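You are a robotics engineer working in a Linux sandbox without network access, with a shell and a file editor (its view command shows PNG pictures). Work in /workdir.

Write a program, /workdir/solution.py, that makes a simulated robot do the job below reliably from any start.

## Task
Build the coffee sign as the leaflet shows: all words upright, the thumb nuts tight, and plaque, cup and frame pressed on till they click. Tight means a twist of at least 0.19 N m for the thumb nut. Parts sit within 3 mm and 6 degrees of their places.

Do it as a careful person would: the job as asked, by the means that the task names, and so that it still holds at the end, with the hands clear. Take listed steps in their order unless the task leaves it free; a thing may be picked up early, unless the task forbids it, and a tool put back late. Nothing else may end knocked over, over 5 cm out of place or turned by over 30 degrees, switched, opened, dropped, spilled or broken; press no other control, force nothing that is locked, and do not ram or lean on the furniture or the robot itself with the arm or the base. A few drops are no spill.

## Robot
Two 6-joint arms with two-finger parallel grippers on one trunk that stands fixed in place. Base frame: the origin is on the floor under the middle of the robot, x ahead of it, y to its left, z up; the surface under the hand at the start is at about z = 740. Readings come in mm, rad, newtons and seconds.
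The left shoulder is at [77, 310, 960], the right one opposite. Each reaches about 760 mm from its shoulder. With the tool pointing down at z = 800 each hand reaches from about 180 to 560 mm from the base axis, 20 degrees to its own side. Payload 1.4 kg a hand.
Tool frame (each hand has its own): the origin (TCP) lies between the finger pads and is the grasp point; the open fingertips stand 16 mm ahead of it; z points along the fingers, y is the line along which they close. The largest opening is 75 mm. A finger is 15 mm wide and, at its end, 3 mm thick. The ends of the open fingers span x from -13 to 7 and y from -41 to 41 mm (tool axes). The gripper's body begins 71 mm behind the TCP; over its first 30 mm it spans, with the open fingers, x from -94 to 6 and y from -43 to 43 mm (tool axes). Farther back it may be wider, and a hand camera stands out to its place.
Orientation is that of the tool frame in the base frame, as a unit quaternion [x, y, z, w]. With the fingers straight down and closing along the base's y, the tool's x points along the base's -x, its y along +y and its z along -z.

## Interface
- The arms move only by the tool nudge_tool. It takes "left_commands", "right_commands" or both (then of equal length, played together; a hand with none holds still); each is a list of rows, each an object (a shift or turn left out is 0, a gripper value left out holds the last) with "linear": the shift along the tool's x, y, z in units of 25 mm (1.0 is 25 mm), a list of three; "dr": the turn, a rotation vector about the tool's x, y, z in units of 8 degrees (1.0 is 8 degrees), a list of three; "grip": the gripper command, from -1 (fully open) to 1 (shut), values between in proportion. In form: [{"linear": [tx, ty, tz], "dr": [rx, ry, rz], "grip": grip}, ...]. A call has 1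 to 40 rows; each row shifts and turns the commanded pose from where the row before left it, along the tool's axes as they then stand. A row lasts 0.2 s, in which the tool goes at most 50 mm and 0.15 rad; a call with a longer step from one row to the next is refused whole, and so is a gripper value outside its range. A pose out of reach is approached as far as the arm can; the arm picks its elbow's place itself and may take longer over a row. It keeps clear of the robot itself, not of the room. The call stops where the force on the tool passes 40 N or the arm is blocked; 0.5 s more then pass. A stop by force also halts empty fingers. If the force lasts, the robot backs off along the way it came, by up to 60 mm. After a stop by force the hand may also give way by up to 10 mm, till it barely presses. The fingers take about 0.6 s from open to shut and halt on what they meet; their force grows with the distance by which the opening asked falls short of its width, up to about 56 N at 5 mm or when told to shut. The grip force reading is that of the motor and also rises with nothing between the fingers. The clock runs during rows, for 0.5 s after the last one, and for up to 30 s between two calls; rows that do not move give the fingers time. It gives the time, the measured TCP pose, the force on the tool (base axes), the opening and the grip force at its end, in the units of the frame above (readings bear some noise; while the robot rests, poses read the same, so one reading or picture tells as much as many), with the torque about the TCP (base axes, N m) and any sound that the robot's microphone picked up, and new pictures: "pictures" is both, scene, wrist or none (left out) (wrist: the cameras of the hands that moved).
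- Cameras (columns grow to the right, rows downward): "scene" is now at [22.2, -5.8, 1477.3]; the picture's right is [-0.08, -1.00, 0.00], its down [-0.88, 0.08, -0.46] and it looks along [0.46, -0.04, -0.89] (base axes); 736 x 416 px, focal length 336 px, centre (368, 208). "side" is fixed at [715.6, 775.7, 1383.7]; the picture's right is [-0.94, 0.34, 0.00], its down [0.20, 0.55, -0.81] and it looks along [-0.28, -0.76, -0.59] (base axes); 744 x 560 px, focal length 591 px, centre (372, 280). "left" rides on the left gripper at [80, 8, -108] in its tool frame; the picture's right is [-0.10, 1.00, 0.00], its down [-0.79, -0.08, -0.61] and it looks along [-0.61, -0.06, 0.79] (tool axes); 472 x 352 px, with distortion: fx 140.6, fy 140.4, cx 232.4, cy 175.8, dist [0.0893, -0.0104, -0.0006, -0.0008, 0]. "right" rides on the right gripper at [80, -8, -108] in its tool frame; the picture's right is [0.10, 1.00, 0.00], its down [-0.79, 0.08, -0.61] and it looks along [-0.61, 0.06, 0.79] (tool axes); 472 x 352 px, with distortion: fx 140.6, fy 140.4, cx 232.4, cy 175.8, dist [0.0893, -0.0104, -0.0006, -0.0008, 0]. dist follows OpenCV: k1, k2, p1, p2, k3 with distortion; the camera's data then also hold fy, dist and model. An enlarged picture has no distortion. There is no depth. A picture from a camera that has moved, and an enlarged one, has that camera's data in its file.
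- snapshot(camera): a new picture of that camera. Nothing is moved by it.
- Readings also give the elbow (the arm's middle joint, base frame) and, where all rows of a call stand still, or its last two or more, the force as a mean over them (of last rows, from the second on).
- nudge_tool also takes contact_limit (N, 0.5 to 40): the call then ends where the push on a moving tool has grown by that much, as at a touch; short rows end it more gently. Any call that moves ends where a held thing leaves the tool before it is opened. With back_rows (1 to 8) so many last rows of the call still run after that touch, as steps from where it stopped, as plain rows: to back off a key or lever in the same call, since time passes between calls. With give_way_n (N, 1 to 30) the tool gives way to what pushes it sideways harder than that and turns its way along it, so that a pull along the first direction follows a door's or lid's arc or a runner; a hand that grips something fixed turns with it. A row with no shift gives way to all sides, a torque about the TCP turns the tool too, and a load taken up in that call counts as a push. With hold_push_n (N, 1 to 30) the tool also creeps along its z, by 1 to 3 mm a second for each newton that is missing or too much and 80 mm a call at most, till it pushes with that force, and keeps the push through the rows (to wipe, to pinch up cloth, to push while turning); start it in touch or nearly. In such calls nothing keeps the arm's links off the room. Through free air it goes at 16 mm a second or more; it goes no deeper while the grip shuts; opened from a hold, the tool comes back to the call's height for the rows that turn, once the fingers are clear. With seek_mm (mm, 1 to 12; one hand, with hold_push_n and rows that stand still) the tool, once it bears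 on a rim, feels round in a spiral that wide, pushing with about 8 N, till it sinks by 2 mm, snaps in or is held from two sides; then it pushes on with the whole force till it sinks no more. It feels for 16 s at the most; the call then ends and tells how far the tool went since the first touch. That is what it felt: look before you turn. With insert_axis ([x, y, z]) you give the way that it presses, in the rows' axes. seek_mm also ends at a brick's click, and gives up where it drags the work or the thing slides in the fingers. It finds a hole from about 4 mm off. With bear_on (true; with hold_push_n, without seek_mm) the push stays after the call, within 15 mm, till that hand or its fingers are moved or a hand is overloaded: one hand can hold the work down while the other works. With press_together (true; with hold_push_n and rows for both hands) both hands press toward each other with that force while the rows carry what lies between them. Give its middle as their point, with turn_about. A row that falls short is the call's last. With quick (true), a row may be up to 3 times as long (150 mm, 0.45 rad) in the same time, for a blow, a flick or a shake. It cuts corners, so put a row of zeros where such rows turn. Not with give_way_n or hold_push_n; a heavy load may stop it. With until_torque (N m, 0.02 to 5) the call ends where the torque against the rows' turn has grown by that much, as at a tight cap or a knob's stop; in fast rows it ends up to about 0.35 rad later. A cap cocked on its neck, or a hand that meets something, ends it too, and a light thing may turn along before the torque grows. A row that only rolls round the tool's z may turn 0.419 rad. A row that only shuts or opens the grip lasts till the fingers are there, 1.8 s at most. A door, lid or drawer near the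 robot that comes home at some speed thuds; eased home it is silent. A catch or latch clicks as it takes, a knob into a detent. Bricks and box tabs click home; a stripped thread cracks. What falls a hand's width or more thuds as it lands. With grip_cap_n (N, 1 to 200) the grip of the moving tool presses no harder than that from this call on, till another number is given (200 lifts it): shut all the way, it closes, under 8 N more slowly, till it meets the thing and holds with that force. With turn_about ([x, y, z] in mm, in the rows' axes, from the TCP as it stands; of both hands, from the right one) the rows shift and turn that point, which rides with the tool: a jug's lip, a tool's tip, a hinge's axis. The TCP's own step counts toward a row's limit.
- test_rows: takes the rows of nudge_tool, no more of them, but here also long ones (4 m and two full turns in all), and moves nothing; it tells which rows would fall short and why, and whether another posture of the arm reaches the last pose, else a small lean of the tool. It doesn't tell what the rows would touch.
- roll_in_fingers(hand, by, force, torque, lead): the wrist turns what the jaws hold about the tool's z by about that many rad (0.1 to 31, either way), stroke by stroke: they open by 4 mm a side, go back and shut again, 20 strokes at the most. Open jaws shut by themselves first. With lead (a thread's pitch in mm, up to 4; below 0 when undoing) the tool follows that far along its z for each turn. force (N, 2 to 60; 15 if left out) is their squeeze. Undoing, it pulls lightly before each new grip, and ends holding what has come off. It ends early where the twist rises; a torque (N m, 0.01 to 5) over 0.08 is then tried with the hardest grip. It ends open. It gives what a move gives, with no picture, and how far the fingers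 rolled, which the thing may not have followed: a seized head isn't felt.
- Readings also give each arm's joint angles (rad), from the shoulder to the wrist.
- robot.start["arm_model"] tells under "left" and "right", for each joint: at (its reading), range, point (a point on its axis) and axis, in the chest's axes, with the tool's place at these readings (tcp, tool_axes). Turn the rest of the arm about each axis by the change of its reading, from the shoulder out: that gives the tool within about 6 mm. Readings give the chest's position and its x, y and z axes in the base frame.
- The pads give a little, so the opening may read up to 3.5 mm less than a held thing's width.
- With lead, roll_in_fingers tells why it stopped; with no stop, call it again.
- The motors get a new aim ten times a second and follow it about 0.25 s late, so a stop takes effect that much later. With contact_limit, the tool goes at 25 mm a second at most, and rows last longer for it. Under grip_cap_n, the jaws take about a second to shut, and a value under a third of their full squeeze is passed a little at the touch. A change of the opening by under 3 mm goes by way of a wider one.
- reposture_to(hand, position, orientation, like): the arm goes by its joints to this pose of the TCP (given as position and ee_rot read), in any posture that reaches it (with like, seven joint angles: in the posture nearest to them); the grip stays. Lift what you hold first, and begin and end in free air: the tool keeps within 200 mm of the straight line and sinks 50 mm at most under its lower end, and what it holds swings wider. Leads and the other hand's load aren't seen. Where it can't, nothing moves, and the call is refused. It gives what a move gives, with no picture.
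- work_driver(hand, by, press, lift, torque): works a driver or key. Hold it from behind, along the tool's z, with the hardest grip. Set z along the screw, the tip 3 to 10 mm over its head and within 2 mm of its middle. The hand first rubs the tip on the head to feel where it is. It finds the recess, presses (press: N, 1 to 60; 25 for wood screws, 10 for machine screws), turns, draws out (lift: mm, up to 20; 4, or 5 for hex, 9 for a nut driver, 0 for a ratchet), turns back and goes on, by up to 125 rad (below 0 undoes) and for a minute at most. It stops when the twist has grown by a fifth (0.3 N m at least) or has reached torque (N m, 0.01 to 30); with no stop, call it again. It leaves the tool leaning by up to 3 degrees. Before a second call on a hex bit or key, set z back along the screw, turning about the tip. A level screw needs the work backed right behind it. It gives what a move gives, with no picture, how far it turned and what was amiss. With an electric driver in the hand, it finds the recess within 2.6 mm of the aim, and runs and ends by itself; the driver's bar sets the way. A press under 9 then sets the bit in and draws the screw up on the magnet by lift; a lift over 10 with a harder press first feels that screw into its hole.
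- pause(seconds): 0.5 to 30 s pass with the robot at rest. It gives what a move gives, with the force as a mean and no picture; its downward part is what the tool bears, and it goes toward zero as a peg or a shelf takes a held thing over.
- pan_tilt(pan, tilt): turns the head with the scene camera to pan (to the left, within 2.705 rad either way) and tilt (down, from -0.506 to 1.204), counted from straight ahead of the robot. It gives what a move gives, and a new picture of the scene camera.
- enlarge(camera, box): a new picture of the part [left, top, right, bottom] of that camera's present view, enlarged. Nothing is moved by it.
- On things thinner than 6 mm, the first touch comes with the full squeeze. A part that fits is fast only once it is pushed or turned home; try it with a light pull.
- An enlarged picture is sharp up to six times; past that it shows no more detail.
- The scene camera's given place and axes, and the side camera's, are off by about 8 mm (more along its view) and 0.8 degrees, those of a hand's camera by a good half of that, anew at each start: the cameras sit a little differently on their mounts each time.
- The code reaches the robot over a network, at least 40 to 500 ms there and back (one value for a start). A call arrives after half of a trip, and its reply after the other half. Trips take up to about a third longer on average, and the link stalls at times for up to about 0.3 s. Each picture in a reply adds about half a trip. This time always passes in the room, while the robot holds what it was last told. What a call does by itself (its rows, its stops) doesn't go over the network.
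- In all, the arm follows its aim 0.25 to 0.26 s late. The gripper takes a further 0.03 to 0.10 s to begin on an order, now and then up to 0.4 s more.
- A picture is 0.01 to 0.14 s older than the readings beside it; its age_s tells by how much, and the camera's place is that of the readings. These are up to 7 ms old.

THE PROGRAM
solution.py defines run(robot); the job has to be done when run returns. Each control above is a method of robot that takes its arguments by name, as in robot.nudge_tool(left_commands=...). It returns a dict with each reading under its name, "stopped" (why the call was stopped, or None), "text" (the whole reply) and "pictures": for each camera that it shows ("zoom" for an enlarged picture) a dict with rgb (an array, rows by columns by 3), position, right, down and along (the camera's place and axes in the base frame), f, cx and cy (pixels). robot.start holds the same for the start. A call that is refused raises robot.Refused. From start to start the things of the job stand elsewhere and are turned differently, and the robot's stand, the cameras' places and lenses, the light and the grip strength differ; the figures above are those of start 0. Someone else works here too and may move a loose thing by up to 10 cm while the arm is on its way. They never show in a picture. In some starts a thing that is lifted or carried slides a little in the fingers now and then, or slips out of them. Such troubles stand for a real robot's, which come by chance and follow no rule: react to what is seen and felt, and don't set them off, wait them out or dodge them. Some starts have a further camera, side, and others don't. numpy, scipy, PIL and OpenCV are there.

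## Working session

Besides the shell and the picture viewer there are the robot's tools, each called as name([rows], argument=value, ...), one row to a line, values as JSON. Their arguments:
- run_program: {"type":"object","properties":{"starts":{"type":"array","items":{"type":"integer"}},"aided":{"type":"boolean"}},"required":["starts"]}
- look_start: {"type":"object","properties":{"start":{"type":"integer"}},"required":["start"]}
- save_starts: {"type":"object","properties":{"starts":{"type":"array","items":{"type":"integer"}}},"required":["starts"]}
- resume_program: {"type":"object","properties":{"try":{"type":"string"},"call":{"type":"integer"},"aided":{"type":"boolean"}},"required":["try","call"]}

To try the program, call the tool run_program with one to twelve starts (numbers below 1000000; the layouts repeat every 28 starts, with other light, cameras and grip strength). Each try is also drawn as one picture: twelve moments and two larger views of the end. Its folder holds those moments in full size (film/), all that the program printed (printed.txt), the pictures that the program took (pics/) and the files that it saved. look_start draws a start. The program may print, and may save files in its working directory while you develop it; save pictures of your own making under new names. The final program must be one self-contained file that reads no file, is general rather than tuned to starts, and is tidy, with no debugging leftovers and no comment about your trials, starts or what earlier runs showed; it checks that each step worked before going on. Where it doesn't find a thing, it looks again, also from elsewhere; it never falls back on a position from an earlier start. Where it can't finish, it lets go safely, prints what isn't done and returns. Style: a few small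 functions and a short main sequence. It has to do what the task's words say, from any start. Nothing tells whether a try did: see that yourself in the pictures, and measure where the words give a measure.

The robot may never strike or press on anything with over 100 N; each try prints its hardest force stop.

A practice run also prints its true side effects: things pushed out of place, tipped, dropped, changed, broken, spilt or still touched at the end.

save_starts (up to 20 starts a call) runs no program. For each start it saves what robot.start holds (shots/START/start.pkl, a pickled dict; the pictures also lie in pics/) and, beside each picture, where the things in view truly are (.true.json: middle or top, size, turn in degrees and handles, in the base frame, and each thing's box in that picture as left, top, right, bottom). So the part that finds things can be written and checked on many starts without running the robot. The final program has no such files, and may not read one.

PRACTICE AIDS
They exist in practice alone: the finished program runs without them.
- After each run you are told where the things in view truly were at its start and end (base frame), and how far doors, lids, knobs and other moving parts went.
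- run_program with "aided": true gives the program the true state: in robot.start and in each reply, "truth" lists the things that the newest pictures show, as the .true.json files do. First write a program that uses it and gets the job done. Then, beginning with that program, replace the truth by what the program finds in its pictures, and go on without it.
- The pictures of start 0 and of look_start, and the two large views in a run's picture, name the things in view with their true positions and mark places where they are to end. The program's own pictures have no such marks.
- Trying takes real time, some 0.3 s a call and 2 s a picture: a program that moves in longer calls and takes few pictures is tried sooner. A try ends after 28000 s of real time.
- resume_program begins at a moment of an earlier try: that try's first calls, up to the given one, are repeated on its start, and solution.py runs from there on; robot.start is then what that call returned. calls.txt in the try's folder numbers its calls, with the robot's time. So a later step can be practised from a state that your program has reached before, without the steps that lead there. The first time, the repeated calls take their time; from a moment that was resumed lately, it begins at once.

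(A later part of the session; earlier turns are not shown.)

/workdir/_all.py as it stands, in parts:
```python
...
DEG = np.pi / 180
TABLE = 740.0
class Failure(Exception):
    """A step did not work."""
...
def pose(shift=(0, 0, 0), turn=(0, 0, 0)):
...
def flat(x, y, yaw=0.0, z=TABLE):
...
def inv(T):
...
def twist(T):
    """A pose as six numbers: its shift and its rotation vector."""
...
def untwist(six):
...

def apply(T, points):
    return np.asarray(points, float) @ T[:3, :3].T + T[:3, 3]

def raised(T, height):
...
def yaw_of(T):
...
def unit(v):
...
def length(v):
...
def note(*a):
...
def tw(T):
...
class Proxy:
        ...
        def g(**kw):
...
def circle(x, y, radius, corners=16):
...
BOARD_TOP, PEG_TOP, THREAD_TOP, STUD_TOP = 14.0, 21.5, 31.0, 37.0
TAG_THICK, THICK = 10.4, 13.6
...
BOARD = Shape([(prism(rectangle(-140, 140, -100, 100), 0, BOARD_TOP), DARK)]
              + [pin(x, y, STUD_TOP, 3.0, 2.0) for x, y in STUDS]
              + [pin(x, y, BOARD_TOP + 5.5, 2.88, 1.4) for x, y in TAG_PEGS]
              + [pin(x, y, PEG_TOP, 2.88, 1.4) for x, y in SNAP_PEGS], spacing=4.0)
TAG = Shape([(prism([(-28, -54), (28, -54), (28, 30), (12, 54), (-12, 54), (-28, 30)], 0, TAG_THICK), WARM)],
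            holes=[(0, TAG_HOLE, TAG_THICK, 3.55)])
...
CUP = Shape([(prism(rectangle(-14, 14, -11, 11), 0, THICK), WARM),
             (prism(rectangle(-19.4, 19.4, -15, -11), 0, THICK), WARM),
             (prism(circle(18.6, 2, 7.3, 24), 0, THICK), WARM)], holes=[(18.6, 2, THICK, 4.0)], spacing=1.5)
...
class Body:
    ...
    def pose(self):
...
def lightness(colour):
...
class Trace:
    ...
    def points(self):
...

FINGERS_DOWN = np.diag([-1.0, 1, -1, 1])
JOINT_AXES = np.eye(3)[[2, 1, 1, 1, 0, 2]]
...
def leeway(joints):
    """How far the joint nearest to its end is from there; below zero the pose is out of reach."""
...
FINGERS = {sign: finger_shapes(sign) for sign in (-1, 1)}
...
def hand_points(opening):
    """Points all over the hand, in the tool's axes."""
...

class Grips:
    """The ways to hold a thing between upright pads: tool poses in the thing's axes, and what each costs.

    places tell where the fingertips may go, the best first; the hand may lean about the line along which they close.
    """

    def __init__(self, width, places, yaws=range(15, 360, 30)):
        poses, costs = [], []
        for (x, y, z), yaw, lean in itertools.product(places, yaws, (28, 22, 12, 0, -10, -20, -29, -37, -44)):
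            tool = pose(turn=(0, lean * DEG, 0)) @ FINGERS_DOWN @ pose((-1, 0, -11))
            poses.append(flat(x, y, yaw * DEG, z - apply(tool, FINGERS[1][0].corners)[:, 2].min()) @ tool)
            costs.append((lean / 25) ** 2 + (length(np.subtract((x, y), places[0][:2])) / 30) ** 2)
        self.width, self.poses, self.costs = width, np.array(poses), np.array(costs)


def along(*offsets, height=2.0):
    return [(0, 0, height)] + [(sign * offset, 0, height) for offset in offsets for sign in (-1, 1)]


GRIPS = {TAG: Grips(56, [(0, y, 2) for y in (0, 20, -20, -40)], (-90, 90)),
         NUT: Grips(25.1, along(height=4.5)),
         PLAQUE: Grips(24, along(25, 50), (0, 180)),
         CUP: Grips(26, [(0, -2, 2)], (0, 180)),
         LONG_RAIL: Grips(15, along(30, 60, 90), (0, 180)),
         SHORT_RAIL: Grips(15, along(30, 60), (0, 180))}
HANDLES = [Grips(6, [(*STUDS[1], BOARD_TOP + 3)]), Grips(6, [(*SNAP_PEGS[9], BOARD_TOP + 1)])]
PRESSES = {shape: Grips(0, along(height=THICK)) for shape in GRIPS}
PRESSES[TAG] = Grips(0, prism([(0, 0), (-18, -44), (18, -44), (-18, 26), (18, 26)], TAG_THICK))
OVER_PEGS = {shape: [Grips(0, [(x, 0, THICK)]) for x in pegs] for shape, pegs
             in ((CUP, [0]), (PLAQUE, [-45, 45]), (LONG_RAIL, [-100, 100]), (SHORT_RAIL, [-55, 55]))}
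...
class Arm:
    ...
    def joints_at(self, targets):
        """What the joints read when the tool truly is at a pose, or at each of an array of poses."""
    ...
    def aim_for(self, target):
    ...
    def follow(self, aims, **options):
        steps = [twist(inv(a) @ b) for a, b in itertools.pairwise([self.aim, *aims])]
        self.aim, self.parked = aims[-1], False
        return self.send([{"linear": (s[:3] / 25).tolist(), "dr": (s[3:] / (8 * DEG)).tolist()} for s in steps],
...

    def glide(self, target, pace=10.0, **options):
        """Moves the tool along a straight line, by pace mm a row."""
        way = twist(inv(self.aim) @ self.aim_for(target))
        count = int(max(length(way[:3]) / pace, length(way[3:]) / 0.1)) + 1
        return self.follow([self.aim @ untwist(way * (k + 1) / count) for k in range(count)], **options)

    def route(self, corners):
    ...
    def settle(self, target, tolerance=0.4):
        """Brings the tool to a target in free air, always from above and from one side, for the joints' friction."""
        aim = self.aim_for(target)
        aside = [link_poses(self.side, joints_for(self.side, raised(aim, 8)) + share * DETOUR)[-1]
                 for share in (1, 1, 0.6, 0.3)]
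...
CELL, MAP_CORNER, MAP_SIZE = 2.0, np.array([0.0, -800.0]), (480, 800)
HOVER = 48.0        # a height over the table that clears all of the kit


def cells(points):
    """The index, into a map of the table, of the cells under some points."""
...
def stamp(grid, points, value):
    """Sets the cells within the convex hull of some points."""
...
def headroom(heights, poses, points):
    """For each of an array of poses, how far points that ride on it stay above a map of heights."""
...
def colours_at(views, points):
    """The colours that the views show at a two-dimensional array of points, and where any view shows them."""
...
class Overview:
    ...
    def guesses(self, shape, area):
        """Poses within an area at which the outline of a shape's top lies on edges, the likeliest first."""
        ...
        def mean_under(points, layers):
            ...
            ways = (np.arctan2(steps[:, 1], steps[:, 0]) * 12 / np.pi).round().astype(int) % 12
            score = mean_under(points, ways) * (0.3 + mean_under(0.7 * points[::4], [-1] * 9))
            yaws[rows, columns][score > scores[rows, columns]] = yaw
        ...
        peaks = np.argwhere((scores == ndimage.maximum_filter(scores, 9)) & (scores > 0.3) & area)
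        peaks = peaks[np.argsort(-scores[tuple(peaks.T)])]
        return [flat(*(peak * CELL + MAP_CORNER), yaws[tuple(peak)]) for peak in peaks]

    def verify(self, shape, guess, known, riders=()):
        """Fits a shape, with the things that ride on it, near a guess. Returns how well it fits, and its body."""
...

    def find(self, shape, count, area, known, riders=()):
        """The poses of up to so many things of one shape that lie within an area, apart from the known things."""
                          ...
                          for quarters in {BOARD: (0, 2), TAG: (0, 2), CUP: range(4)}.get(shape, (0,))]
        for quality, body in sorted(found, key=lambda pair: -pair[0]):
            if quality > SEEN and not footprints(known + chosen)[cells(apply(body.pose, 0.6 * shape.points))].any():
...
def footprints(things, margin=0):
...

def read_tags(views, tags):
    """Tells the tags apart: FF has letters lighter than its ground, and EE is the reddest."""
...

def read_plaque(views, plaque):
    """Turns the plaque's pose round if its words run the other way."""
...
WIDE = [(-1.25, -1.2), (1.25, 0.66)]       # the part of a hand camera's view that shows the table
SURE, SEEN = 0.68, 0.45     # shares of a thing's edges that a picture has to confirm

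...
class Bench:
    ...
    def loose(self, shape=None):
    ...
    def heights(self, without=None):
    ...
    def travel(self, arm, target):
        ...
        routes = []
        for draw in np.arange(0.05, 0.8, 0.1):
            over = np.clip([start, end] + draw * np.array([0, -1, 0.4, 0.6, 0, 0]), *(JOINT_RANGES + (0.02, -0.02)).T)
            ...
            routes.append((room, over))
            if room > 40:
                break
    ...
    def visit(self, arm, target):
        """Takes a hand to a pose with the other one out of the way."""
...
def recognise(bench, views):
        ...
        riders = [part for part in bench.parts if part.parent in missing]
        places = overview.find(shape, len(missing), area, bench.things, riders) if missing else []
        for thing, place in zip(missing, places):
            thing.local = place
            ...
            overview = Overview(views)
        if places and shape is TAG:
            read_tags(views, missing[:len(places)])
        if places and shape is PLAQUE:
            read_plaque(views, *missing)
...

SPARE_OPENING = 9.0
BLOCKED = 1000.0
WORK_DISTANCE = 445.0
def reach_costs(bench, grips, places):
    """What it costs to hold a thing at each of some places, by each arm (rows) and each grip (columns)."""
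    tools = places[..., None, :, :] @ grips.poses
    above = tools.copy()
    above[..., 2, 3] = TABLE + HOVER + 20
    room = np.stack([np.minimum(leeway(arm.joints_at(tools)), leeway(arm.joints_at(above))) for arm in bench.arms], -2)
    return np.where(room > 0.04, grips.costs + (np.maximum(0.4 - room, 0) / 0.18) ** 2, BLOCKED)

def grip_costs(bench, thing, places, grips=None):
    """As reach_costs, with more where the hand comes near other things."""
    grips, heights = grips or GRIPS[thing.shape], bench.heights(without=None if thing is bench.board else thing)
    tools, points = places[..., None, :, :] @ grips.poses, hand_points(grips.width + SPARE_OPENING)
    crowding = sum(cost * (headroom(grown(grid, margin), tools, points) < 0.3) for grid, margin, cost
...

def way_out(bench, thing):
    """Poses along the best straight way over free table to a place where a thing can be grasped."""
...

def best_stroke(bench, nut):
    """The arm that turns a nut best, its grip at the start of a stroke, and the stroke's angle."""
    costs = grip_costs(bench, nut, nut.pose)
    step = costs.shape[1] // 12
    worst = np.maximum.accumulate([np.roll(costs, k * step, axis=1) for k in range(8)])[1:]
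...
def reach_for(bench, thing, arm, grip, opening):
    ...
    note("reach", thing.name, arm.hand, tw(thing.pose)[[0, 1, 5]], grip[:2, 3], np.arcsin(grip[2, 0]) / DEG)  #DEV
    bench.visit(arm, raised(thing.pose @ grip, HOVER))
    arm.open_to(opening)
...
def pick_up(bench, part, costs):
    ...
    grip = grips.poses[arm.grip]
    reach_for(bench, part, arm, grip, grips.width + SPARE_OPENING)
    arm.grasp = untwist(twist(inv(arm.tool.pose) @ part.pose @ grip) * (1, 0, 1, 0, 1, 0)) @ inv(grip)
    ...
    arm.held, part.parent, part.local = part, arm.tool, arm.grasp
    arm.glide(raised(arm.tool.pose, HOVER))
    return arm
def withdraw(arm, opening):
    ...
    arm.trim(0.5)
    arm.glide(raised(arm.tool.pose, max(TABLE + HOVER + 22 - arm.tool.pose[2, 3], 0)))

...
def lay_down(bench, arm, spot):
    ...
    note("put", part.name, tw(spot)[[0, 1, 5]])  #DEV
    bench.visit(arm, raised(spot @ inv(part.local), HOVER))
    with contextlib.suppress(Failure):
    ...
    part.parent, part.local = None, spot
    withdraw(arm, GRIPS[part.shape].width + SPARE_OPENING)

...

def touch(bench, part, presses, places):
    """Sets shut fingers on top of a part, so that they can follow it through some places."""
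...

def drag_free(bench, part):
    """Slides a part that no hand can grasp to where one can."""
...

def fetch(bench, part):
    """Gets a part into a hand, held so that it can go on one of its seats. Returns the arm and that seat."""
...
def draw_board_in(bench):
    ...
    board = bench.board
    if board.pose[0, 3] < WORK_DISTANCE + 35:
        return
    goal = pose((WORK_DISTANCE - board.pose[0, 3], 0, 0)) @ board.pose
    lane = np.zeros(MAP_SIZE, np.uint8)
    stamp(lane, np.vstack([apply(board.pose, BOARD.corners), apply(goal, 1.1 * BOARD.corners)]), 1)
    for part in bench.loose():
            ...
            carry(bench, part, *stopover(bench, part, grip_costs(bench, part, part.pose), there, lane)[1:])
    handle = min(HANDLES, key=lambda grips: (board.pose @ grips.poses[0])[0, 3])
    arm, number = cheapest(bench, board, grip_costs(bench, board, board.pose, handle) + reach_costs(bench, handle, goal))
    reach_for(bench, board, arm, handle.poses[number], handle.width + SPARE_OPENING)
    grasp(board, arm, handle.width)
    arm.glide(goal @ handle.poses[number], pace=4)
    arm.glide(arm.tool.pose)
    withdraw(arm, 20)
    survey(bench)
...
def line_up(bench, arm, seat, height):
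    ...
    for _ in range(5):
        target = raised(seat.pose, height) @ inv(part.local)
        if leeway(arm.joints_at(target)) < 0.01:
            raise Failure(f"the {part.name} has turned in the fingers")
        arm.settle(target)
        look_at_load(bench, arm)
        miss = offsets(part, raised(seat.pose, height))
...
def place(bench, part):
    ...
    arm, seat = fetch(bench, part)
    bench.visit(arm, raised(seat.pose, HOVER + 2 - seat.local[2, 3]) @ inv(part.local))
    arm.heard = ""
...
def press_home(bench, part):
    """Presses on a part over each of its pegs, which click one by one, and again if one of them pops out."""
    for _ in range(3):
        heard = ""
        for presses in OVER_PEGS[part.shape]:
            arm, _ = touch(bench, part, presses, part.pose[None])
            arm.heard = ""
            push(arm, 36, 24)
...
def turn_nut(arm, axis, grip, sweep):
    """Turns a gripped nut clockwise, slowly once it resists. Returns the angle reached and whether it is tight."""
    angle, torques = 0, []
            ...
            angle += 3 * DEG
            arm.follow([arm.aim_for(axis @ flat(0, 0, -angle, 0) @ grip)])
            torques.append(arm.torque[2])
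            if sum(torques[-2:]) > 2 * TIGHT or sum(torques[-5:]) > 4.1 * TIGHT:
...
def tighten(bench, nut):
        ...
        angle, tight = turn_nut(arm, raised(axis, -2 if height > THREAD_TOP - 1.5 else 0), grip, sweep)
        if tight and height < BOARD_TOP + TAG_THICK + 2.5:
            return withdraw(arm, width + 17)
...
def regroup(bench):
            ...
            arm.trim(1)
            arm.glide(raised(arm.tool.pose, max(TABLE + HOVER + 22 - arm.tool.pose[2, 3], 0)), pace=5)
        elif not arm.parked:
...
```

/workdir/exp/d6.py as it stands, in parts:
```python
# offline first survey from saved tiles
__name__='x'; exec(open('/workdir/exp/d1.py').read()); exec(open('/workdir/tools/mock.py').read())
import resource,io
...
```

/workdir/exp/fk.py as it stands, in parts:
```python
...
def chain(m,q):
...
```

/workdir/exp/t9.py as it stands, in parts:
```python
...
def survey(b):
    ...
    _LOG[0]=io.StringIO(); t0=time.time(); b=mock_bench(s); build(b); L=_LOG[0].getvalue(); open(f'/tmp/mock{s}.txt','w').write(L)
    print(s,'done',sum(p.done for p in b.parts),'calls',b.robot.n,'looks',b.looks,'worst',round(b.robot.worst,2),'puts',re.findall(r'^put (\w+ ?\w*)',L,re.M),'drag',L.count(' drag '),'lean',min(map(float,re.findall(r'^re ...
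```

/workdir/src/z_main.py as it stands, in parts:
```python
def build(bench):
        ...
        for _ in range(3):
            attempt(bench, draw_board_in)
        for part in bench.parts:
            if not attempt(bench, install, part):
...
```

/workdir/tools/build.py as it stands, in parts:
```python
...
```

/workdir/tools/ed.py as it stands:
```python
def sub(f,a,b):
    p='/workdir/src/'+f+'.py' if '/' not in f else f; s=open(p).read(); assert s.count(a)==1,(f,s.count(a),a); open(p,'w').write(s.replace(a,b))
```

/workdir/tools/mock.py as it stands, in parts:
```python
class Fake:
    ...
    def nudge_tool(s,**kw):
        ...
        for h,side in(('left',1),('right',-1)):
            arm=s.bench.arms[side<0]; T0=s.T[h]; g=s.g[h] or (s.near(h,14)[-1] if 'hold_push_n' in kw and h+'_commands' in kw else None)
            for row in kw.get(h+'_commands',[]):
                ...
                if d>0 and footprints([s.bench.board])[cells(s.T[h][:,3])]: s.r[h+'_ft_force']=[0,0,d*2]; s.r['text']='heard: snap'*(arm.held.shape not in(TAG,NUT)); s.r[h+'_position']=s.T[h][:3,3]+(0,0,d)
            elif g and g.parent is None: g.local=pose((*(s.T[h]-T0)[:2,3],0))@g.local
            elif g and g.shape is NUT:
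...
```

```bash
cd /workdir && for r in 57 67 83; do tools/lg 026_start$r | grep -E -B3 -A3 "^ tight " | grep -E "^ (tight|nut)|reach.*nut" | cut -c1-170; done; tools/lg 026_start56 "in hand" | grep -E "miss|STOP|heard|reach" | cut -c1-150
```

```text
 nut 26.5 [458.33 -138.89 103.85]
 tight 93.66 [0. 0.22 0.21 0.25 0.31 0.43 0.27 0.43]
reach FF nut left [610.34 110.26 54.35] [-1.15 4.31] -29.0
 nut 26.75 [462.06 -140.43 101.47]
 tight 112.53 [0. 0.2 0.23 0.24 0.29 0.32 0.33 0.26 0.36 0.36 0.46]
reach EE nut right [373.03 93.36 39.37] [-0.26 0.97] 0.0
 nut 25.83 [463.68 -141.25 100.69]
 tight 97.86 [0. 0.17 0.27 0.38 0.33 0.28 0.4 ]
 nut 26.26 [478.4 21.9 -85.4]
 tight 99.68 [0. 0.19 0.3 0.28 0.29 0.36 0.4 0.53]
reach FF nut left [577.99 219.56 12.25] [-2.73 -0.73] -20.0
 nut 24.97 [479.03 23.47 -85.37]
 tight 40.3 [0. 0.12 0.15 0.17 0.21 0.24 0.24 0.39 0.42]
reach EE nut right [290.22 183.79 6.38] [-2. -2.] -20.0
 nut 25.25 [475.83 23.47 -85.67]
 tight 32.1 [0. 0.19 0.15 0.32 0.23 0.27 0.38 0.34 0.51]
 nut 24.9 [462.03 37.78 81.83]
 tight 88.09 [0. 0.28 0.28 0.39 0.37 0.37]
reach FF nut left [528.93 272.33 0.14] [0.26 0.97] 0.0
 nut 25.39 [463.26 36.18 80.6 ]
 tight 91.4 [0. 0.27 0.27 0.31 0.4 0.44]
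reach EE nut left [294.19 456.56 1.27] [0.97 0.26] 0.0
 nut 25.53 [464.76 37.81 80.01]
 tight 39.35 [0. 0.1 0.23 0.23 0.38 0.27 0.38 0.42]
reach plaque left [319.88 103.2 99.38] [-1. 0.] 0.0
reach board right [510.58 -34.26 -84.02] [13.71 -61.29] 0.0
reach CO tag left [478.76 184.13 100.53] [0. -1.] 0.0
reach CO tag left [577.22 192.02 -23.08] [-0. -0.93] -10.0
 miss [-0.83 0.82 0.6 0.03 -0.11 0.14]
 miss [0. 1.01 -0.27 0.3 -0.17 -0.25]
 miss [-0.08 0.57 -0.66 -0.04 0.15 -0. ]
 miss [0.2 -0.18 -0.32 -0.13 -0.19 -0.03]
reach FF tag left [482.01 371.27 -150.47] [-0. -2.82] -20.0
 miss [-1.56 0.75 -0.58 0.34 0.13 -0.02]
 miss [0.66 0.24 2.95 0.03 0.25 -0.17]
 miss [0.12 -1.7 -2.21 -0.23 0.12 -0.11]
 miss [0.39 0.67 0.83 0.1 -0.21 -0.06]
 miss [0.21 -0.4 0.05 -0.01 0.16 -0.18]
reach EE tag left [513.76 266.51 -89.17] [0. 1.] 0.0
reach EE tag right [337.01 -79.37 -157.63] [-0. -0.93] -10.0
 miss [0.61 0. -0.65 0.1 -0.02 -0.15]
 miss [-0.54 0.05 0.83 -0.05 -0.21 0.26]
 miss [0.84 1.1 0.72 0.17 0.22 0.04]
 miss [1.42 -0.58 -0.74 0.21 -0.01 -0.21]
 miss [-0.59 -0.23 -0.06 0.07 0.02 -0.13]
reach CO nut left [399.63 364.64 84.76] [-3.15 -0.85] 12.0
 heard: thud
STOP stopped in row 14 (left hand): the held thing left the tool; the commanded pose is now the measured one
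```

```bash
cd /workdir && python3 - <<'EOF'
exec(open('/workdir/tools/ed.py').read())
import re
def cut(f,start,end,new):
    p='/workdir/src/'+f+'.py'; s=open(p).read(); i=s.index(start); j=s.index(end,i) if end else len(s); open(p,'w').write(s[:i]+new+s[j:])
open('/workdir/tools/ed.py','a').write('''
def cut(f,start,end,new):
    p='/workdir/src/'+f+'.py'; s=open(p).read(); i=s.index(start); j=s.index(end,i+1) if end else len(s); open(p,'w').write(s[:i]+new+s[j:])
''')
# ---- finder
sub('i_find','score = mean_under(points, ways) * (0.3 + mean_under(0.7 * points[::4], [-1] * 9))',
 'inside = (0.82 if shape is BOARD else 0.7) * points[::4]\n            score = mean_under(points, ways) * (0.3 + mean_under(inside, [-1] * len(inside)))')
sub('i_find','''        peaks = peaks[np.argsort(-scores[tuple(peaks.T)])]
        return [flat(*(peak * CELL + MAP_CORNER), yaws[tuple(peak)]) for peak in peaks]
''','''        for peak in peaks[np.argsort(-scores[tuple(peaks.T)])]:
            yield flat(*(peak * CELL + MAP_CORNER), yaws[tuple(peak)])
''')
cut('i_find','    def find(','        for quality, body in sorted','''    def find(self, things, area, known, riders=()):
        """Poses for things of one shape: where they were last seen, or else within an area, clear of known things."""
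        shape, count, found, chosen = things[0].shape, len(things), [], []
        last = [flat(*thing.local[:2, 3], yaw_of(thing.local)) for thing in things if thing.local[2, 3] > TABLE / 2]
        for guess in itertools.chain(last, self.guesses(shape, area & ~footprints(known, 8))):
            if not footprints([body for quality, body in found if quality > CERTAIN], 4)[cells(guess[:, 3])]:
                found.append(max((self.verify(shape, guess @ flat(0, 0, quarters * np.pi / 2, 0), known, riders)
                                  for quarters in {BOARD: (0, 2), TAG: (0, 2), CUP: range(4)}.get(shape, (0,))),
                                 key=lambda pair: pair[0]))
            if sum(quality > CERTAIN for quality, _ in found) == count or len(found) > 4 * count + 5:
                break
''')
cut('i_find','def read_tags','def read_plaque','''def read_tags(views, tags, places):
    """Which of the tags lies at each place: FF has letters lighter than its ground, and EE is the reddest."""
    face, looks = np.dstack([*np.mgrid[-25:25, -45:25], np.full((50, 70), TAG_THICK)]), []
    for place in places:
        colours = colours_at(views, apply(place, face))[0]
        light, (red, green, _) = lightness(colours), np.median(colours, (0, 1)) + 1
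        looks.append({"CO tag": 0, "FF tag": 5 * (light.mean() - np.median(light)), "EE tag": red / green - 1.33})
    note("  tags", [[round(float(v), 2) for v in look.values()] for look in looks])  #DEV
    return [tags[k] for k in optimize.linear_sum_assignment([[-look[tag.name] for tag in tags] for look in looks])[1]]


''')
sub('k_bench','SURE, SEEN = 0.68, 0.45  ','CERTAIN, SURE, SEEN = 0.8, 0.68, 0.45  ')
sub('l_survey','''        places = overview.find(shape, len(missing), area, bench.things, riders) if missing else []
''','''        places = overview.find(missing, area, bench.things, riders) if missing else []
        if places and shape is TAG:
            missing = read_tags(views, missing, places)
''')
sub('l_survey','''        if places and shape is TAG:
            read_tags(views, missing[:len(places)])
''','')
# ---- hover
sub('h_map','''HOVER = 48.0        # a height over the table that clears all of the kit
''','''HOVER = TABLE + 70      # the tool's height at which the fingers and their load clear all of the kit


def hovering(tools):
    """A tool pose, or each of an array, lifted clear of the kit."""
    lifted = tools.copy()
    lifted[..., 2, 3] = np.maximum(tools[..., 2, 3], HOVER)
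    return lifted
''')
sub('m_plan','''    above = tools.copy()
    above[..., 2, 3] = TABLE + HOVER + 20
    room = np.stack([np.minimum(leeway(arm.joints_at(tools)), leeway(arm.joints_at(above))) for arm in bench.arms], -2)
''','''    room = np.stack([leeway(arm.joints_at(np.array([tools, hovering(tools)]))).min(0) for arm in bench.arms], -2)
''')
sub('p_act','bench.visit(arm, raised(thing.pose @ grip, HOVER))','bench.visit(arm, hovering(thing.pose @ grip))')
sub('p_act','arm.glide(raised(arm.tool.pose, HOVER))','arm.glide(hovering(arm.tool.pose))')
sub('p_act','arm.glide(raised(arm.tool.pose, max(TABLE + HOVER + 22 - arm.tool.pose[2, 3], 0)))','arm.glide(hovering(arm.tool.pose))')
sub('p_act','raised(spot @ inv(part.local), HOVER)','hovering(spot @ inv(part.local))')
sub('r_build','raised(seat.pose, HOVER + 2 - seat.local[2, 3]) @ inv(part.local)','hovering(seat.pose @ inv(part.local))')
sub('r_build','raised(arm.tool.pose, max(TABLE + HOVER + 22 - arm.tool.pose[2, 3], 0)), pace=5','hovering(arm.tool.pose), pace=5')
sub('k_bench','''np.arange(0.05, 0.8, 0.1):''','''(0.02, 0.05, 0.1, 0.17, 0.25, 0.35, 0.5, 0.75):''')
sub('k_bench','room > 40','room > 25')
# ---- arm
sub('g_arm','''        steps = [twist(inv(a) @ b) for a, b in itertools.pairwise([self.aim, *aims])]
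''','''        aims = [aim for a, b in itertools.pairwise([self.aim, *aims]) for aim in between(a, b, 45, 0.145)]
        steps = [twist(inv(a) @ b) for a, b in itertools.pairwise([self.aim, *aims])]
''')
sub('g_arm','''        way = twist(inv(self.aim) @ self.aim_for(target))
        count = int(max(length(way[:3]) / pace, length(way[3:]) / 0.1)) + 1
        return self.follow([self.aim @ untwist(way * (k + 1) / count) for k in range(count)], **options)
''','''        return self.follow(between(self.aim, self.aim_for(target), pace, 0.1))
''')
sub('g_arm','def glide(self, target, pace=10.0, **options):','def glide(self, target, pace=10.0):')
sub('a_geom','''def apply(T''','''def between(start, end, shift, turn):
    """Poses that lead straight from one to another in steps of at most this shift and turn."""
    way = twist(inv(start) @ end)
    count = int(max(length(way[:3]) / shift, length(way[3:]) / turn)) + 1
    return [start @ untwist(way * (k + 1) / count) for k in range(count)]


def apply(T''')
sub('g_arm','''        aim = self.aim_for(target)
        aside''','''        if leeway(self.joints_at(target)) < -0.01:
            raise Failure(f"the work has got out of the {self.hand} hand's reach")
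        aim = self.aim_for(target)
        aside''')
sub('r_build','''        target = raised(seat.pose, height) @ inv(part.local)
        if leeway(arm.joints_at(target)) < 0.01:
            raise Failure(f"the {part.name} has turned in the fingers")
        arm.settle(target)
''','''        arm.settle(raised(seat.pose, height) @ inv(part.local))
''')
# ---- rake
cut('f_kin','class Grips','def along','''class Grips:
    """The ways to set the fingers on a thing: tool poses in the thing's axes, and what each costs.

    places tell where the fingertips may go, the best first. The hand may lean by some angles about an axis,
    as a rule the line along which the fingers close, so that their pads stay upright.
    """

    def __init__(self, width, places, yaws=range(15, 360, 30), axis=(0, 1, 0),
                 leans=(28, 22, 12, 0, -10, -20, -29, -37, -44)):
        poses, costs = [], []
        for (x, y, z), yaw, lean in itertools.product(places, yaws, leans):
            tool = pose(turn=np.multiply(axis, lean * DEG)) @ FINGERS_DOWN @ pose((-1, 0, -11))
            lowest = min(apply(tool, tip.corners)[:, 2].min() for tip, _ in FINGERS.values())
            poses.append(flat(x, y, yaw * DEG, z - lowest) @ tool)
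            costs.append((lean / 25) ** 2 + (length(np.subtract((x, y), places[0][:2])) / 30) ** 2)
        self.width, self.poses, self.costs = width, np.array(poses), np.array(costs)


''')
cut('f_kin','PRESSES = ','OVER_PEGS','')
cut('m_plan','def way_out','def best_stroke','''def best_rake(bench, part):
    """How shut fingers, set behind a part, best slide it to where it can be grasped.

    Returns the arm, the tool's pose on the part, and the tool's last pose.
    """
    options = []
    for way in circle(0, 0, 1, 4):
        behind = way * ((part.shape.outline @ way).min() - 20)
        rakes = Grips(0, [(*behind, 3)], range(0, 360, 30), (1, 0, 0), range(-48, 49, 8))
        places = np.array([part.pose @ pose((*(15 * step * way), 0)) for step in range(8)])
        gaps = gaps_at(bench, part, places)
        goals = 2 * grip_costs(bench, part, places).min((1, 2)) + 3 * (gaps < 10) + np.cumsum(1 + 10 * (gaps < 2))
        hands = np.maximum.accumulate(grip_costs(bench, part, places, rakes))
        options += [(hands[step + 1] + goals[step], rakes, places[step + 1]) for step in range(2, 7)]
    costs, rakes, end = min(options, key=lambda option: option[0].min())
    arm, number = cheapest(bench, part, costs)
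    return arm, rakes.poses[number], end @ rakes.poses[number]


''')
sub('m_plan','''    """The arm that turns a nut best, its grip at the start of a stroke, and the stroke's angle."""
    costs = grip_costs(bench, nut, nut.pose)
''','''    """The arm that turns a nut best even if the board creeps away, its grip at a stroke's start, and the angle."""
    costs = grip_costs(bench, nut, np.array([nut.pose, pose((12, 0, 0)) @ nut.pose])).max(0)
''')
cut('p_act','def touch(','def fetch','''def rake(bench, part):
    """Slides a part that no hand can grasp to where one can."""
    arm, grip, end = best_rake(bench, part)
    reach_for(bench, part, arm, grip, 0)
    note("rake", tw(arm.tool.pose)[:3], np.arcsin(grip[2, 1]) / DEG, end[:3, 3])  #DEV
    arm.glide(end, pace=4)
    note("  ended", tw(arm.tool.pose)[:3], arm.force)  #DEV
    withdraw(arm, 0)
    survey(bench)


''')
sub('p_act','drag_free(bench, part)','rake(bench, part)')
sub('r_build','''            arm, _ = touch(bench, part, presses, part.pose[None])
''','''            arm, number = cheapest(bench, part, grip_costs(bench, part, part.pose, presses))
            reach_for(bench, part, arm, presses.poses[number], 0)
''')
sub('f_kin','[(x, 0, THICK)]','[(x, 0, THICK + 2)]')
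sub('p_act','''    arm.glide(goal @ handle.poses[number], pace=4)
    arm.glide(arm.tool.pose)
''','''    end = goal @ handle.poses[number]
    arm.glide(end, pace=4)
    arm.glide(pose((*np.clip((end - arm.tool.pose)[:2, 3], -30, 30), 0)) @ end, pace=4)     # the soft arm lags
    note(" drawn", tw(arm.tool.pose)[:3] - end[:3, 3], arm.force, float(arm.opening))  #DEV
    arm.glide(arm.tool.pose)
''')
sub('z_main','''        for _ in range(3):
            attempt(bench, draw_board_in)
''','''        attempt(bench, draw_board_in)
''')
# ---- nuts
sub('r_build','''    """Turns a gripped nut clockwise, slowly once it resists. Returns the angle reached and whether it is tight."""''',
'''    """Turns a gripped nut clockwise. Returns the angle reached and whether it is tight.

    Once the nut resists, the hand turns slowly and bears down, so that the board doesn't turn along.
    """''')
sub('r_build','axis @ flat(0, 0, -angle, 0) @ grip)])\n            torques','axis @ flat(0, 0, -angle, -min(0.6 * len(torques), 8)) @ grip)])\n            torques')
sub('r_build','''if tight and height < BOARD_TOP + TAG_THICK + 2.5:''','''if tight and height < (BOARD_TOP + TAG_THICK + THREAD_TOP) / 2:''')
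sub('/workdir/tools/mock.py',"g=s.g[h] or (s.near(h,14)[-1] if 'hold_push_n' in kw and h+'_commands' in kw else None)","g=s.g[h] or (s.near(h,25)[-1] if s.r[h+'_opening']==0 and T0[2,3]<761 and h+'_commands' in kw and s.near(h,25) else None)")
EOF
sed -i "s/L.count(' drag ')/re.findall('^rake.*',L,re.M)/" exp/t9.py
OMP_NUM_THREADS=1 python3 exp/t9.py 10 12 11| cut -c1-330 & OMP_NUM_THREADS=1 python3 exp/t9.py 19 17| cut -c1-330; OMP_NUM_THREADS=1 python3 exp/d6.py 022_start10 022_start29 026_start75; wait
```

```text
19 done 12 calls 721 looks 134 worst 0.14 puts ['cup ', 'plaque ', 'CO tag', 'EE tag', 'left rail'] drag ['rake [692.74 350.93 757.73] -32.0 [649.94 364.84 757.73]'] lean -37.0 [('l', '180', '-10.0'), ('l', '150', '-37.0'), ('r', '150', '-29.0')] 18
17 done 12 calls 722 looks 134 worst 0.07 puts ['EE nut', 'cup ', 'EE tag', 'left rail'] drag [] lean -44.0 [('r', '120', '-37.0'), ('r', '150', '-29.0'), ('r', '180', '-20.0')] 16
Mishap: no hand can get at the FF tag.
Mishap: no hand can get at the FF tag.
Mishap: no hand can get at the FF tag.
Mishap: no hand can get at the FF tag.
Mishap: no hand can get at the FF tag.
10 done 1 calls 65 looks 13 worst 0.11 puts ['CO nut', 'right rail'] drag [] lean -10.0 [] 10
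Mishap: the fingers missed the FF tag.
Mishap: the fingers missed the FF tag.
Mishap: the fingers missed the FF tag.
Mishap: the fingers missed the FF tag.
Mishap: the fingers missed the FF tag.
12 done 1 calls 93 looks 16 worst 0.17 puts ['plaque '] drag ['rake [644.54 347.76 758.51] 24.0 [569.55 346.45 758.51]'] lean -20.0 [] 5
11 done 12 calls 743 looks 139 worst 0.05 puts ['EE tag', 'cup ', 'upper rail', 'left rail'] drag [] lean -29.0 [('l', '150', '-29.0'), ('l', '120', '-44.0'), ('r', '120', '-29.0')] 20
022_start10 13 min q 0 max err 17 8 s 269 MB
022_start29 13 min q 0 max err 9 6 s 269 MB
026_start75 13 min q 0 max err 10 6 s 269 MB
```

```bash
cd /workdir && cat > /tmp/t.py <<'EOF'
exec(open('/workdir/tools/lib.py').read()); exec(open('/workdir/tools/mock.py').read())
b=mock_bench(10); part=[p for p in b.parts if p.local[0,3]>700][0]
for way in circle(0,0,1,4):
  behind = way * ((part.shape.outline @ way).min() - 20)
  for lean in (32,40,48,56):
    r=Grips(0,[(*behind,3)],range(0,360,30),(1,0,0),(-lean,lean)); T=part.pose@r.poses
    J=b.arms[0].joints_at(T); k=leeway(J).argmax(); print(way.round(),lean,round(leeway(J)[k],2),J[k],b.arms[0].joints_at(hovering(T[k])),headroom(b.heights(without=part),T[k],hand_points(9)).round(1))
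EOF
python3 /tmp/t.py
```

```text
[1. 0.] 32 -0.28 [ 0.31  1.56 -1.33  0.16 -0.41  2.33] [ 0.31  1.49 -1.33  0.24 -0.41  2.33] 0.6
[1. 0.] 40 -0.01 [ 0.15  1.47 -1.06 -1.05  0.3   1.95] [ 0.15  1.38 -1.09 -0.93  0.3   1.95] 0.1
[1. 0.] 48 0.34 [ 0.1   1.36 -0.71 -1.49  0.   -1.57] [ 0.1   1.23 -0.68 -1.39  0.   -1.57] -0.3
[1. 0.] 56 0.48 [ 0.1   1.32 -0.51 -1.79  0.   -1.57] [ 0.1   1.18 -0.46 -1.7   0.   -1.57] -0.7
[0. 1.] 32 -0.28 [ 0.43  1.56 -1.33  0.21 -0.36  2.21] [ 0.43  1.49 -1.33  0.28 -0.36  2.21] 0.6
[0. 1.] 40 -0.19 [ 0.3   1.56 -1.24 -0.99  0.21  1.83] [ 0.3   1.5  -1.33 -0.84  0.21  1.83] 0.1
[0. 1.] 48 0.31 [ 0.26  1.37 -0.74 -1.46 -0.11 -1.67] [ 0.26  1.25 -0.71 -1.37 -0.11 -1.67] -0.3
[0. 1.] 56 0.39 [ 0.26  1.33 -0.53 -1.77 -0.13 -1.66] [ 0.26  1.19 -0.48 -1.68 -0.13 -1.66] -0.7
[-1.  0.] 32 0.49 [ 0.36  1.19 -0.56 -1.17 -0.13  1.35] [ 0.36  1.1  -0.59 -1.05 -0.13  1.35] 0.6
[-1.  0.] 40 0.68 [ 0.37  1.12 -0.31 -1.48 -0.17  1.37] [ 0.37  1.   -0.32 -1.36 -0.17  1.37] 0.1
[-1.  0.] 48 0.72 [ 0.08  1.17 -0.33 -1.6   0.4  -1.18] [ 0.08  1.04 -0.31 -1.49  0.4  -1.18] -0.3
[-1.  0.] 56 0.82 [ 0.06  1.17 -0.2  -1.87  0.46 -1.23] [ 0.06  1.03 -0.16 -1.76  0.46 -1.23] -0.7
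[-0. -1.] 32 0.56 [ 0.2   1.14 -0.45 -1.25 -0.05  1.49] [ 0.2   1.04 -0.48 -1.12 -0.05  1.49] 0.6
[-0. -1.] 40 0.55 [ 0.2   1.07 -0.22 -1.55 -0.06  1.5 ] [ 0.2   0.96 -0.23 -1.42 -0.06  1.5 ] 0.1
[-0. -1.] 48 0.58 [-0.09  1.23 -0.47 -1.45  0.51 -1.04] [-0.09  1.11 -0.46 -1.34  0.51 -1.04] -0.3
[-0. -1.] 56 0.71 [-0.11  1.23 -0.34 -1.72  0.59 -1.1 ] [-0.11  1.09 -0.3  -1.62  0.59 -1.1 ] -0.7
```

```bash
cd /workdir && python3 - <<'EOF'
exec(open('/workdir/tools/ed.py').read())
sub('f_kin','''        self.width, self.poses, self.costs = width, np.array(poses), np.array(costs)
''','''        self.poses, self.costs = np.array(poses), np.array(costs)
        self.width, self.opening = width, width + SPARE_OPENING if width else 0
''')
sub('m_plan','SPARE_OPENING = 9.0\n','')
sub('f_kin','FINGERS_DOWN = np','SPARE_OPENING = 9.0\nFINGERS_DOWN = np')
sub('m_plan','hand_points(grips.width + SPARE_OPENING)','hand_points(grips.opening)')
sub('p_act','grip, grips.width + SPARE_OPENING)','grip, grips.opening)')
sub('p_act','GRIPS[part.shape].width + SPARE_OPENING','GRIPS[part.shape].opening')
sub('r_build','GRIPS[part.shape].width + SPARE_OPENING','GRIPS[part.shape].opening')
sub('p_act','handle.width + SPARE_OPENING','handle.opening')
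sub('p_act','''    if board.pose[0, 3] < WORK_DISTANCE + 35:
        return
    goal = pose((WORK_DISTANCE - board.pose[0, 3], 0, 0)) @ board.pose
''','''    excess = apply(board.pose, (0, 12, 0))[0] - WORK_DISTANCE
    if excess < 35:
        return
    goal = pose((-excess, 0, 0)) @ board.pose
''')
sub('/workdir/tools/mock.py',"g.local=pose((*(s.T[h]-T0)[:2,3],0))@g.local","d=(s.T[h]-T0)[:2,3]; g.local=pose((*(d-(0 if s.g[h] or length(d)<15 else 15*unit(d))),0))@g.local")
EOF
cat > /tmp/f.sh <<'EOF'
OMP_NUM_THREADS=1 python3 exp/t9.py "$@" | tr -d "'[](,)" | sed -e 's/calls.*puts/puts/' -e 's/\.0//g' | cut -c1-200
EOF
sh /tmp/f.sh $(seq 0 13) > /tmp/a.txt & sh /tmp/f.sh $(seq 14 27) > /tmp/b.txt; wait; cat /tmp/a.txt /tmp/b.txt
```

```text
0 done 12 puts plaque  EE tag EE nut drag  lean -44 l 180 -20 r 210 -10 r 180 -10 14
1 done 12 puts CO tag FF tag drag  lean -44 r 180 12 r 210 0 r 210 0 11
2 done 12 puts cup  plaque  drag  lean -37 l 210 -10 r 150 -37 r 210 -10 15
3 done 12 puts CO nut cup  plaque  EE nut drag  lean -44 l 120 -29 r 180 -20 r 180 -20 15
4 done 12 puts plaque  CO tag FF tag EE tag left rail drag  lean -29 l 210 -10 l 150 -44 r 210 -10 13
5 done 12 puts plaque  FF tag EE nut drag  lean -37 l 180 -10 r 150 -37 r 180 -10 16
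6 done 12 puts plaque  left rail drag  lean -37 l 150 -10 l 150 -37 r 150 -10 14
7 done 12 puts plaque  EE nut drag  lean -29 l 210 -10 r 150 -29 r 210 -10 12
8 done 12 puts lower rail left rail drag  lean -29 l 180 -10 l 210 -10 r 120 -20 11
9 done 12 puts cup  plaque  EE tag left rail drag  lean -37 l 180 -10 r 210 -10 r 180 -10 17
10 done 12 puts CO nut right rail FF tag plaque  left rail drag rake 739.82 413.63 755.34 48 671.31 444.13 755.34 lean -44 l 180 -10 l 150 -20 r 150 -29 21
11 done 12 puts EE tag cup  upper rail left rail drag  lean -29 l 180 -29 l 150 -29 r 210 -10 14
Mishap: the fingers missed the FF tag.
Mishap: the fingers missed the FF tag.
Mishap: the fingers missed the FF tag.
Mishap: the fingers missed the FF tag.
Mishap: the fingers missed the FF tag.
12 done 1 puts plaque  drag rake 644.54 347.76 758.51 24 569.55 346.45 758.51 lean -10  3
13 done 12 puts EE nut cup  CO tag FF nut plaque  drag  lean -37 l 150 -37 r 150 -29 r 210 0 15
14 done 12 puts FF nut plaque  left rail drag  lean -37 l 180 -10 l 150 -20 r 180 -20 16
15 done 12 puts plaque  EE tag drag  lean -37 r 180 -10 r 180 0 r 210 0 16
16 done 12 puts CO nut plaque  CO tag CO tag EE tag CO nut drag  lean -37 r 150 -20 r 210 0 r 210 0 17
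17 done 12 puts EE nut cup  EE tag left rail drag  lean -44 r 120 -29 r 180 -10 r 180 -20 15
18 done 12 puts cup  plaque  drag  lean -37 r 120 -29 r 180 -10 r 150 -20 11
19 done 12 puts cup  plaque  CO tag EE tag left rail drag rake 692.74 350.93 757.73 -32 649.94 364.84 757.73 lean -29 l 180 -10 l 210 -10 r 150 -20 18
20 done 12 puts plaque  CO tag EE tag drag  lean -29 r 180 -20 r 180 0 r 210 -20 12
21 done 12 puts plaque  EE tag EE nut left rail drag  lean -29 l 180 -10 l 150 -44 r 150 -29 14
22 done 12 puts cup  plaque  CO tag FF tag drag  lean -37 l 210 -10 l 120 -29 r 210 -10 22
23 done 12 puts FF nut plaque  CO tag CO tag EE tag drag  lean -44 l 150 -37 r 210 -10 r 210 0 19
24 done 12 puts cup  plaque  CO tag EE tag left rail drag  lean -44 l 180 -20 r 150 -37 r 180 -10 18
25 done 12 puts cup  plaque  FF tag EE tag FF nut EE nut drag  lean -37 r 150 -29 r 180 -29 r 180 0 19
26 done 12 puts EE tag EE nut drag  lean -29 l 150 -29 r 120 -20 r 180 -10 9
27 done 12 puts CO tag FF tag EE tag cup  drag  lean -44 l 180 -10 l 210 0 l 210 0 12
```

```bash
cd /workdir && grep -v -e "in hand" /tmp/mock12.txt | head -30 | cut -c1-120
```

```text
reach plaque left [349.  74. 107.] [-1.  0.] 0.0
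 gripped 24.0 [0 0 0]
put plaque [528. 336. -90.]
  pushed 9.0 0 [0 0 0] [-0. -0. -9.]
reach board right [528. -33. -78.] [ 13.97 -61.74] 0.0
 gripped 5.0 [0 0 0]
 drawn [ 0.  0. -0.] [0 0 0] 5.0
fetch CO tag 0.0 0.0 0.12
reach CO tag left [417. 323.  19.] [0. 1.] 0.0
 gripped 56.0 [0 0 0]
 miss [-0. -0. -0. -0.  0. -0.]
  pushed 9.0 0 [0 0 0] [-0.  0. -9.]
 depth [-0. -0. 17. -0.  0. -0.] 17.0
  pushed 22.56 0 [ 0.    0.   11.11] [ -0.   0. -17.]
 depth [-0. -0. -0. -0.  0. -0.] -0.0
fetch FF tag 1000.0 0.48 1000.48
reach FF tag left [ 601.  348. -179.] [-43.53   1.  ] 0.0
rake [644.54 347.76 758.51] 24.0 [569.55 346.45 758.51]
  ended [569.55 346.45 758.51] [0 0 0]
fetch FF tag 0.0 0.48 2.51
reach FF tag left [ 541.01  346.95 -179.  ] [ -0.   -20.93] -10.0
 gripped 24.0 [0 0 0]
MISHAP the fingers missed the FF tag
fetch FF tag 0.0 0.48 2.51
reach FF tag left [ 541.01  346.95 -179.  ] [ -0.   -20.93] -10.0
 gripped 24.0 [0 0 0]
MISHAP the fingers missed the FF tag
fetch FF tag 0.0 0.48 2.51
reach FF tag left [ 541.01  346.95 -179.  ] [ -0.   -20.93] -10.0
 gripped 24.0 [0 0 0]
```

```bash
cd /workdir && python3 - <<'EOF'
exec(open('/workdir/tools/ed.py').read())
cut('p_act','def rake(','def fetch','''def clear_way(bench, thing, goal):
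    """Carries off the loose parts that lie where a thing is going to be slid."""
    lane, board = np.zeros(MAP_SIZE, np.uint8), goal if thing is bench.board else bench.board.pose
    stamp(lane, np.vstack([apply(thing.pose, thing.shape.corners), apply(goal, 1.1 * thing.shape.corners)]), 1)
    for part in bench.loose():
        if part is not thing and lane[cells(apply(part.pose, part.shape.points))].any():
            there = 3 * reach_costs(bench, GRIPS[part.shape], board @ part.seats).min(0)
            carry(bench, part, *stopover(bench, part, grip_costs(bench, part, part.pose), there, lane)[1:])


def rake(bench, part):
    """Slides a part that no hand can grasp to where one can."""
    arm, grip, goal = best_rake(bench, part)
    clear_way(bench, part, goal)
    reach_for(bench, part, arm, grip, 0)
    note("rake", tw(arm.tool.pose)[:3], np.arcsin(grip[2, 1]) / DEG, (goal @ grip)[:3, 3])  #DEV
    arm.glide(goal @ grip, pace=4)
    note("  ended", tw(arm.tool.pose)[:3], arm.force)  #DEV
    withdraw(arm, 0)
    survey(bench)


''')
cut('p_act','''    lane = np.zeros(MAP_SIZE, np.uint8)
    stamp(lane, np.vstack([apply(board.pose''','    handle = min','    clear_way(bench, board, goal)\n')
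sub('m_plan','end @ rakes.poses[number]','end')
sub('m_plan',"the tool's pose on the part, and the tool's last pose.","the tool's pose on the part, and the pose that the part would end at if there were no gap.")
EOF
sh /tmp/f.sh 12 19; python3 tools/build.py
```

```text
12 done 12 puts plaque  plaque  EE nut cup  drag rake 644.54 347.76 758.51 24 569.55 346.45 758.51 lean -37 l 180 -20 r 150 -20 r 180 -10 18
19 done 12 puts cup  plaque  CO tag EE tag left rail drag rake 692.74 350.93 757.73 -32 649.94 364.84 757.73 lean -29 l 180 -10 l 210 -10 r 150 -20 17
1529 lines
```

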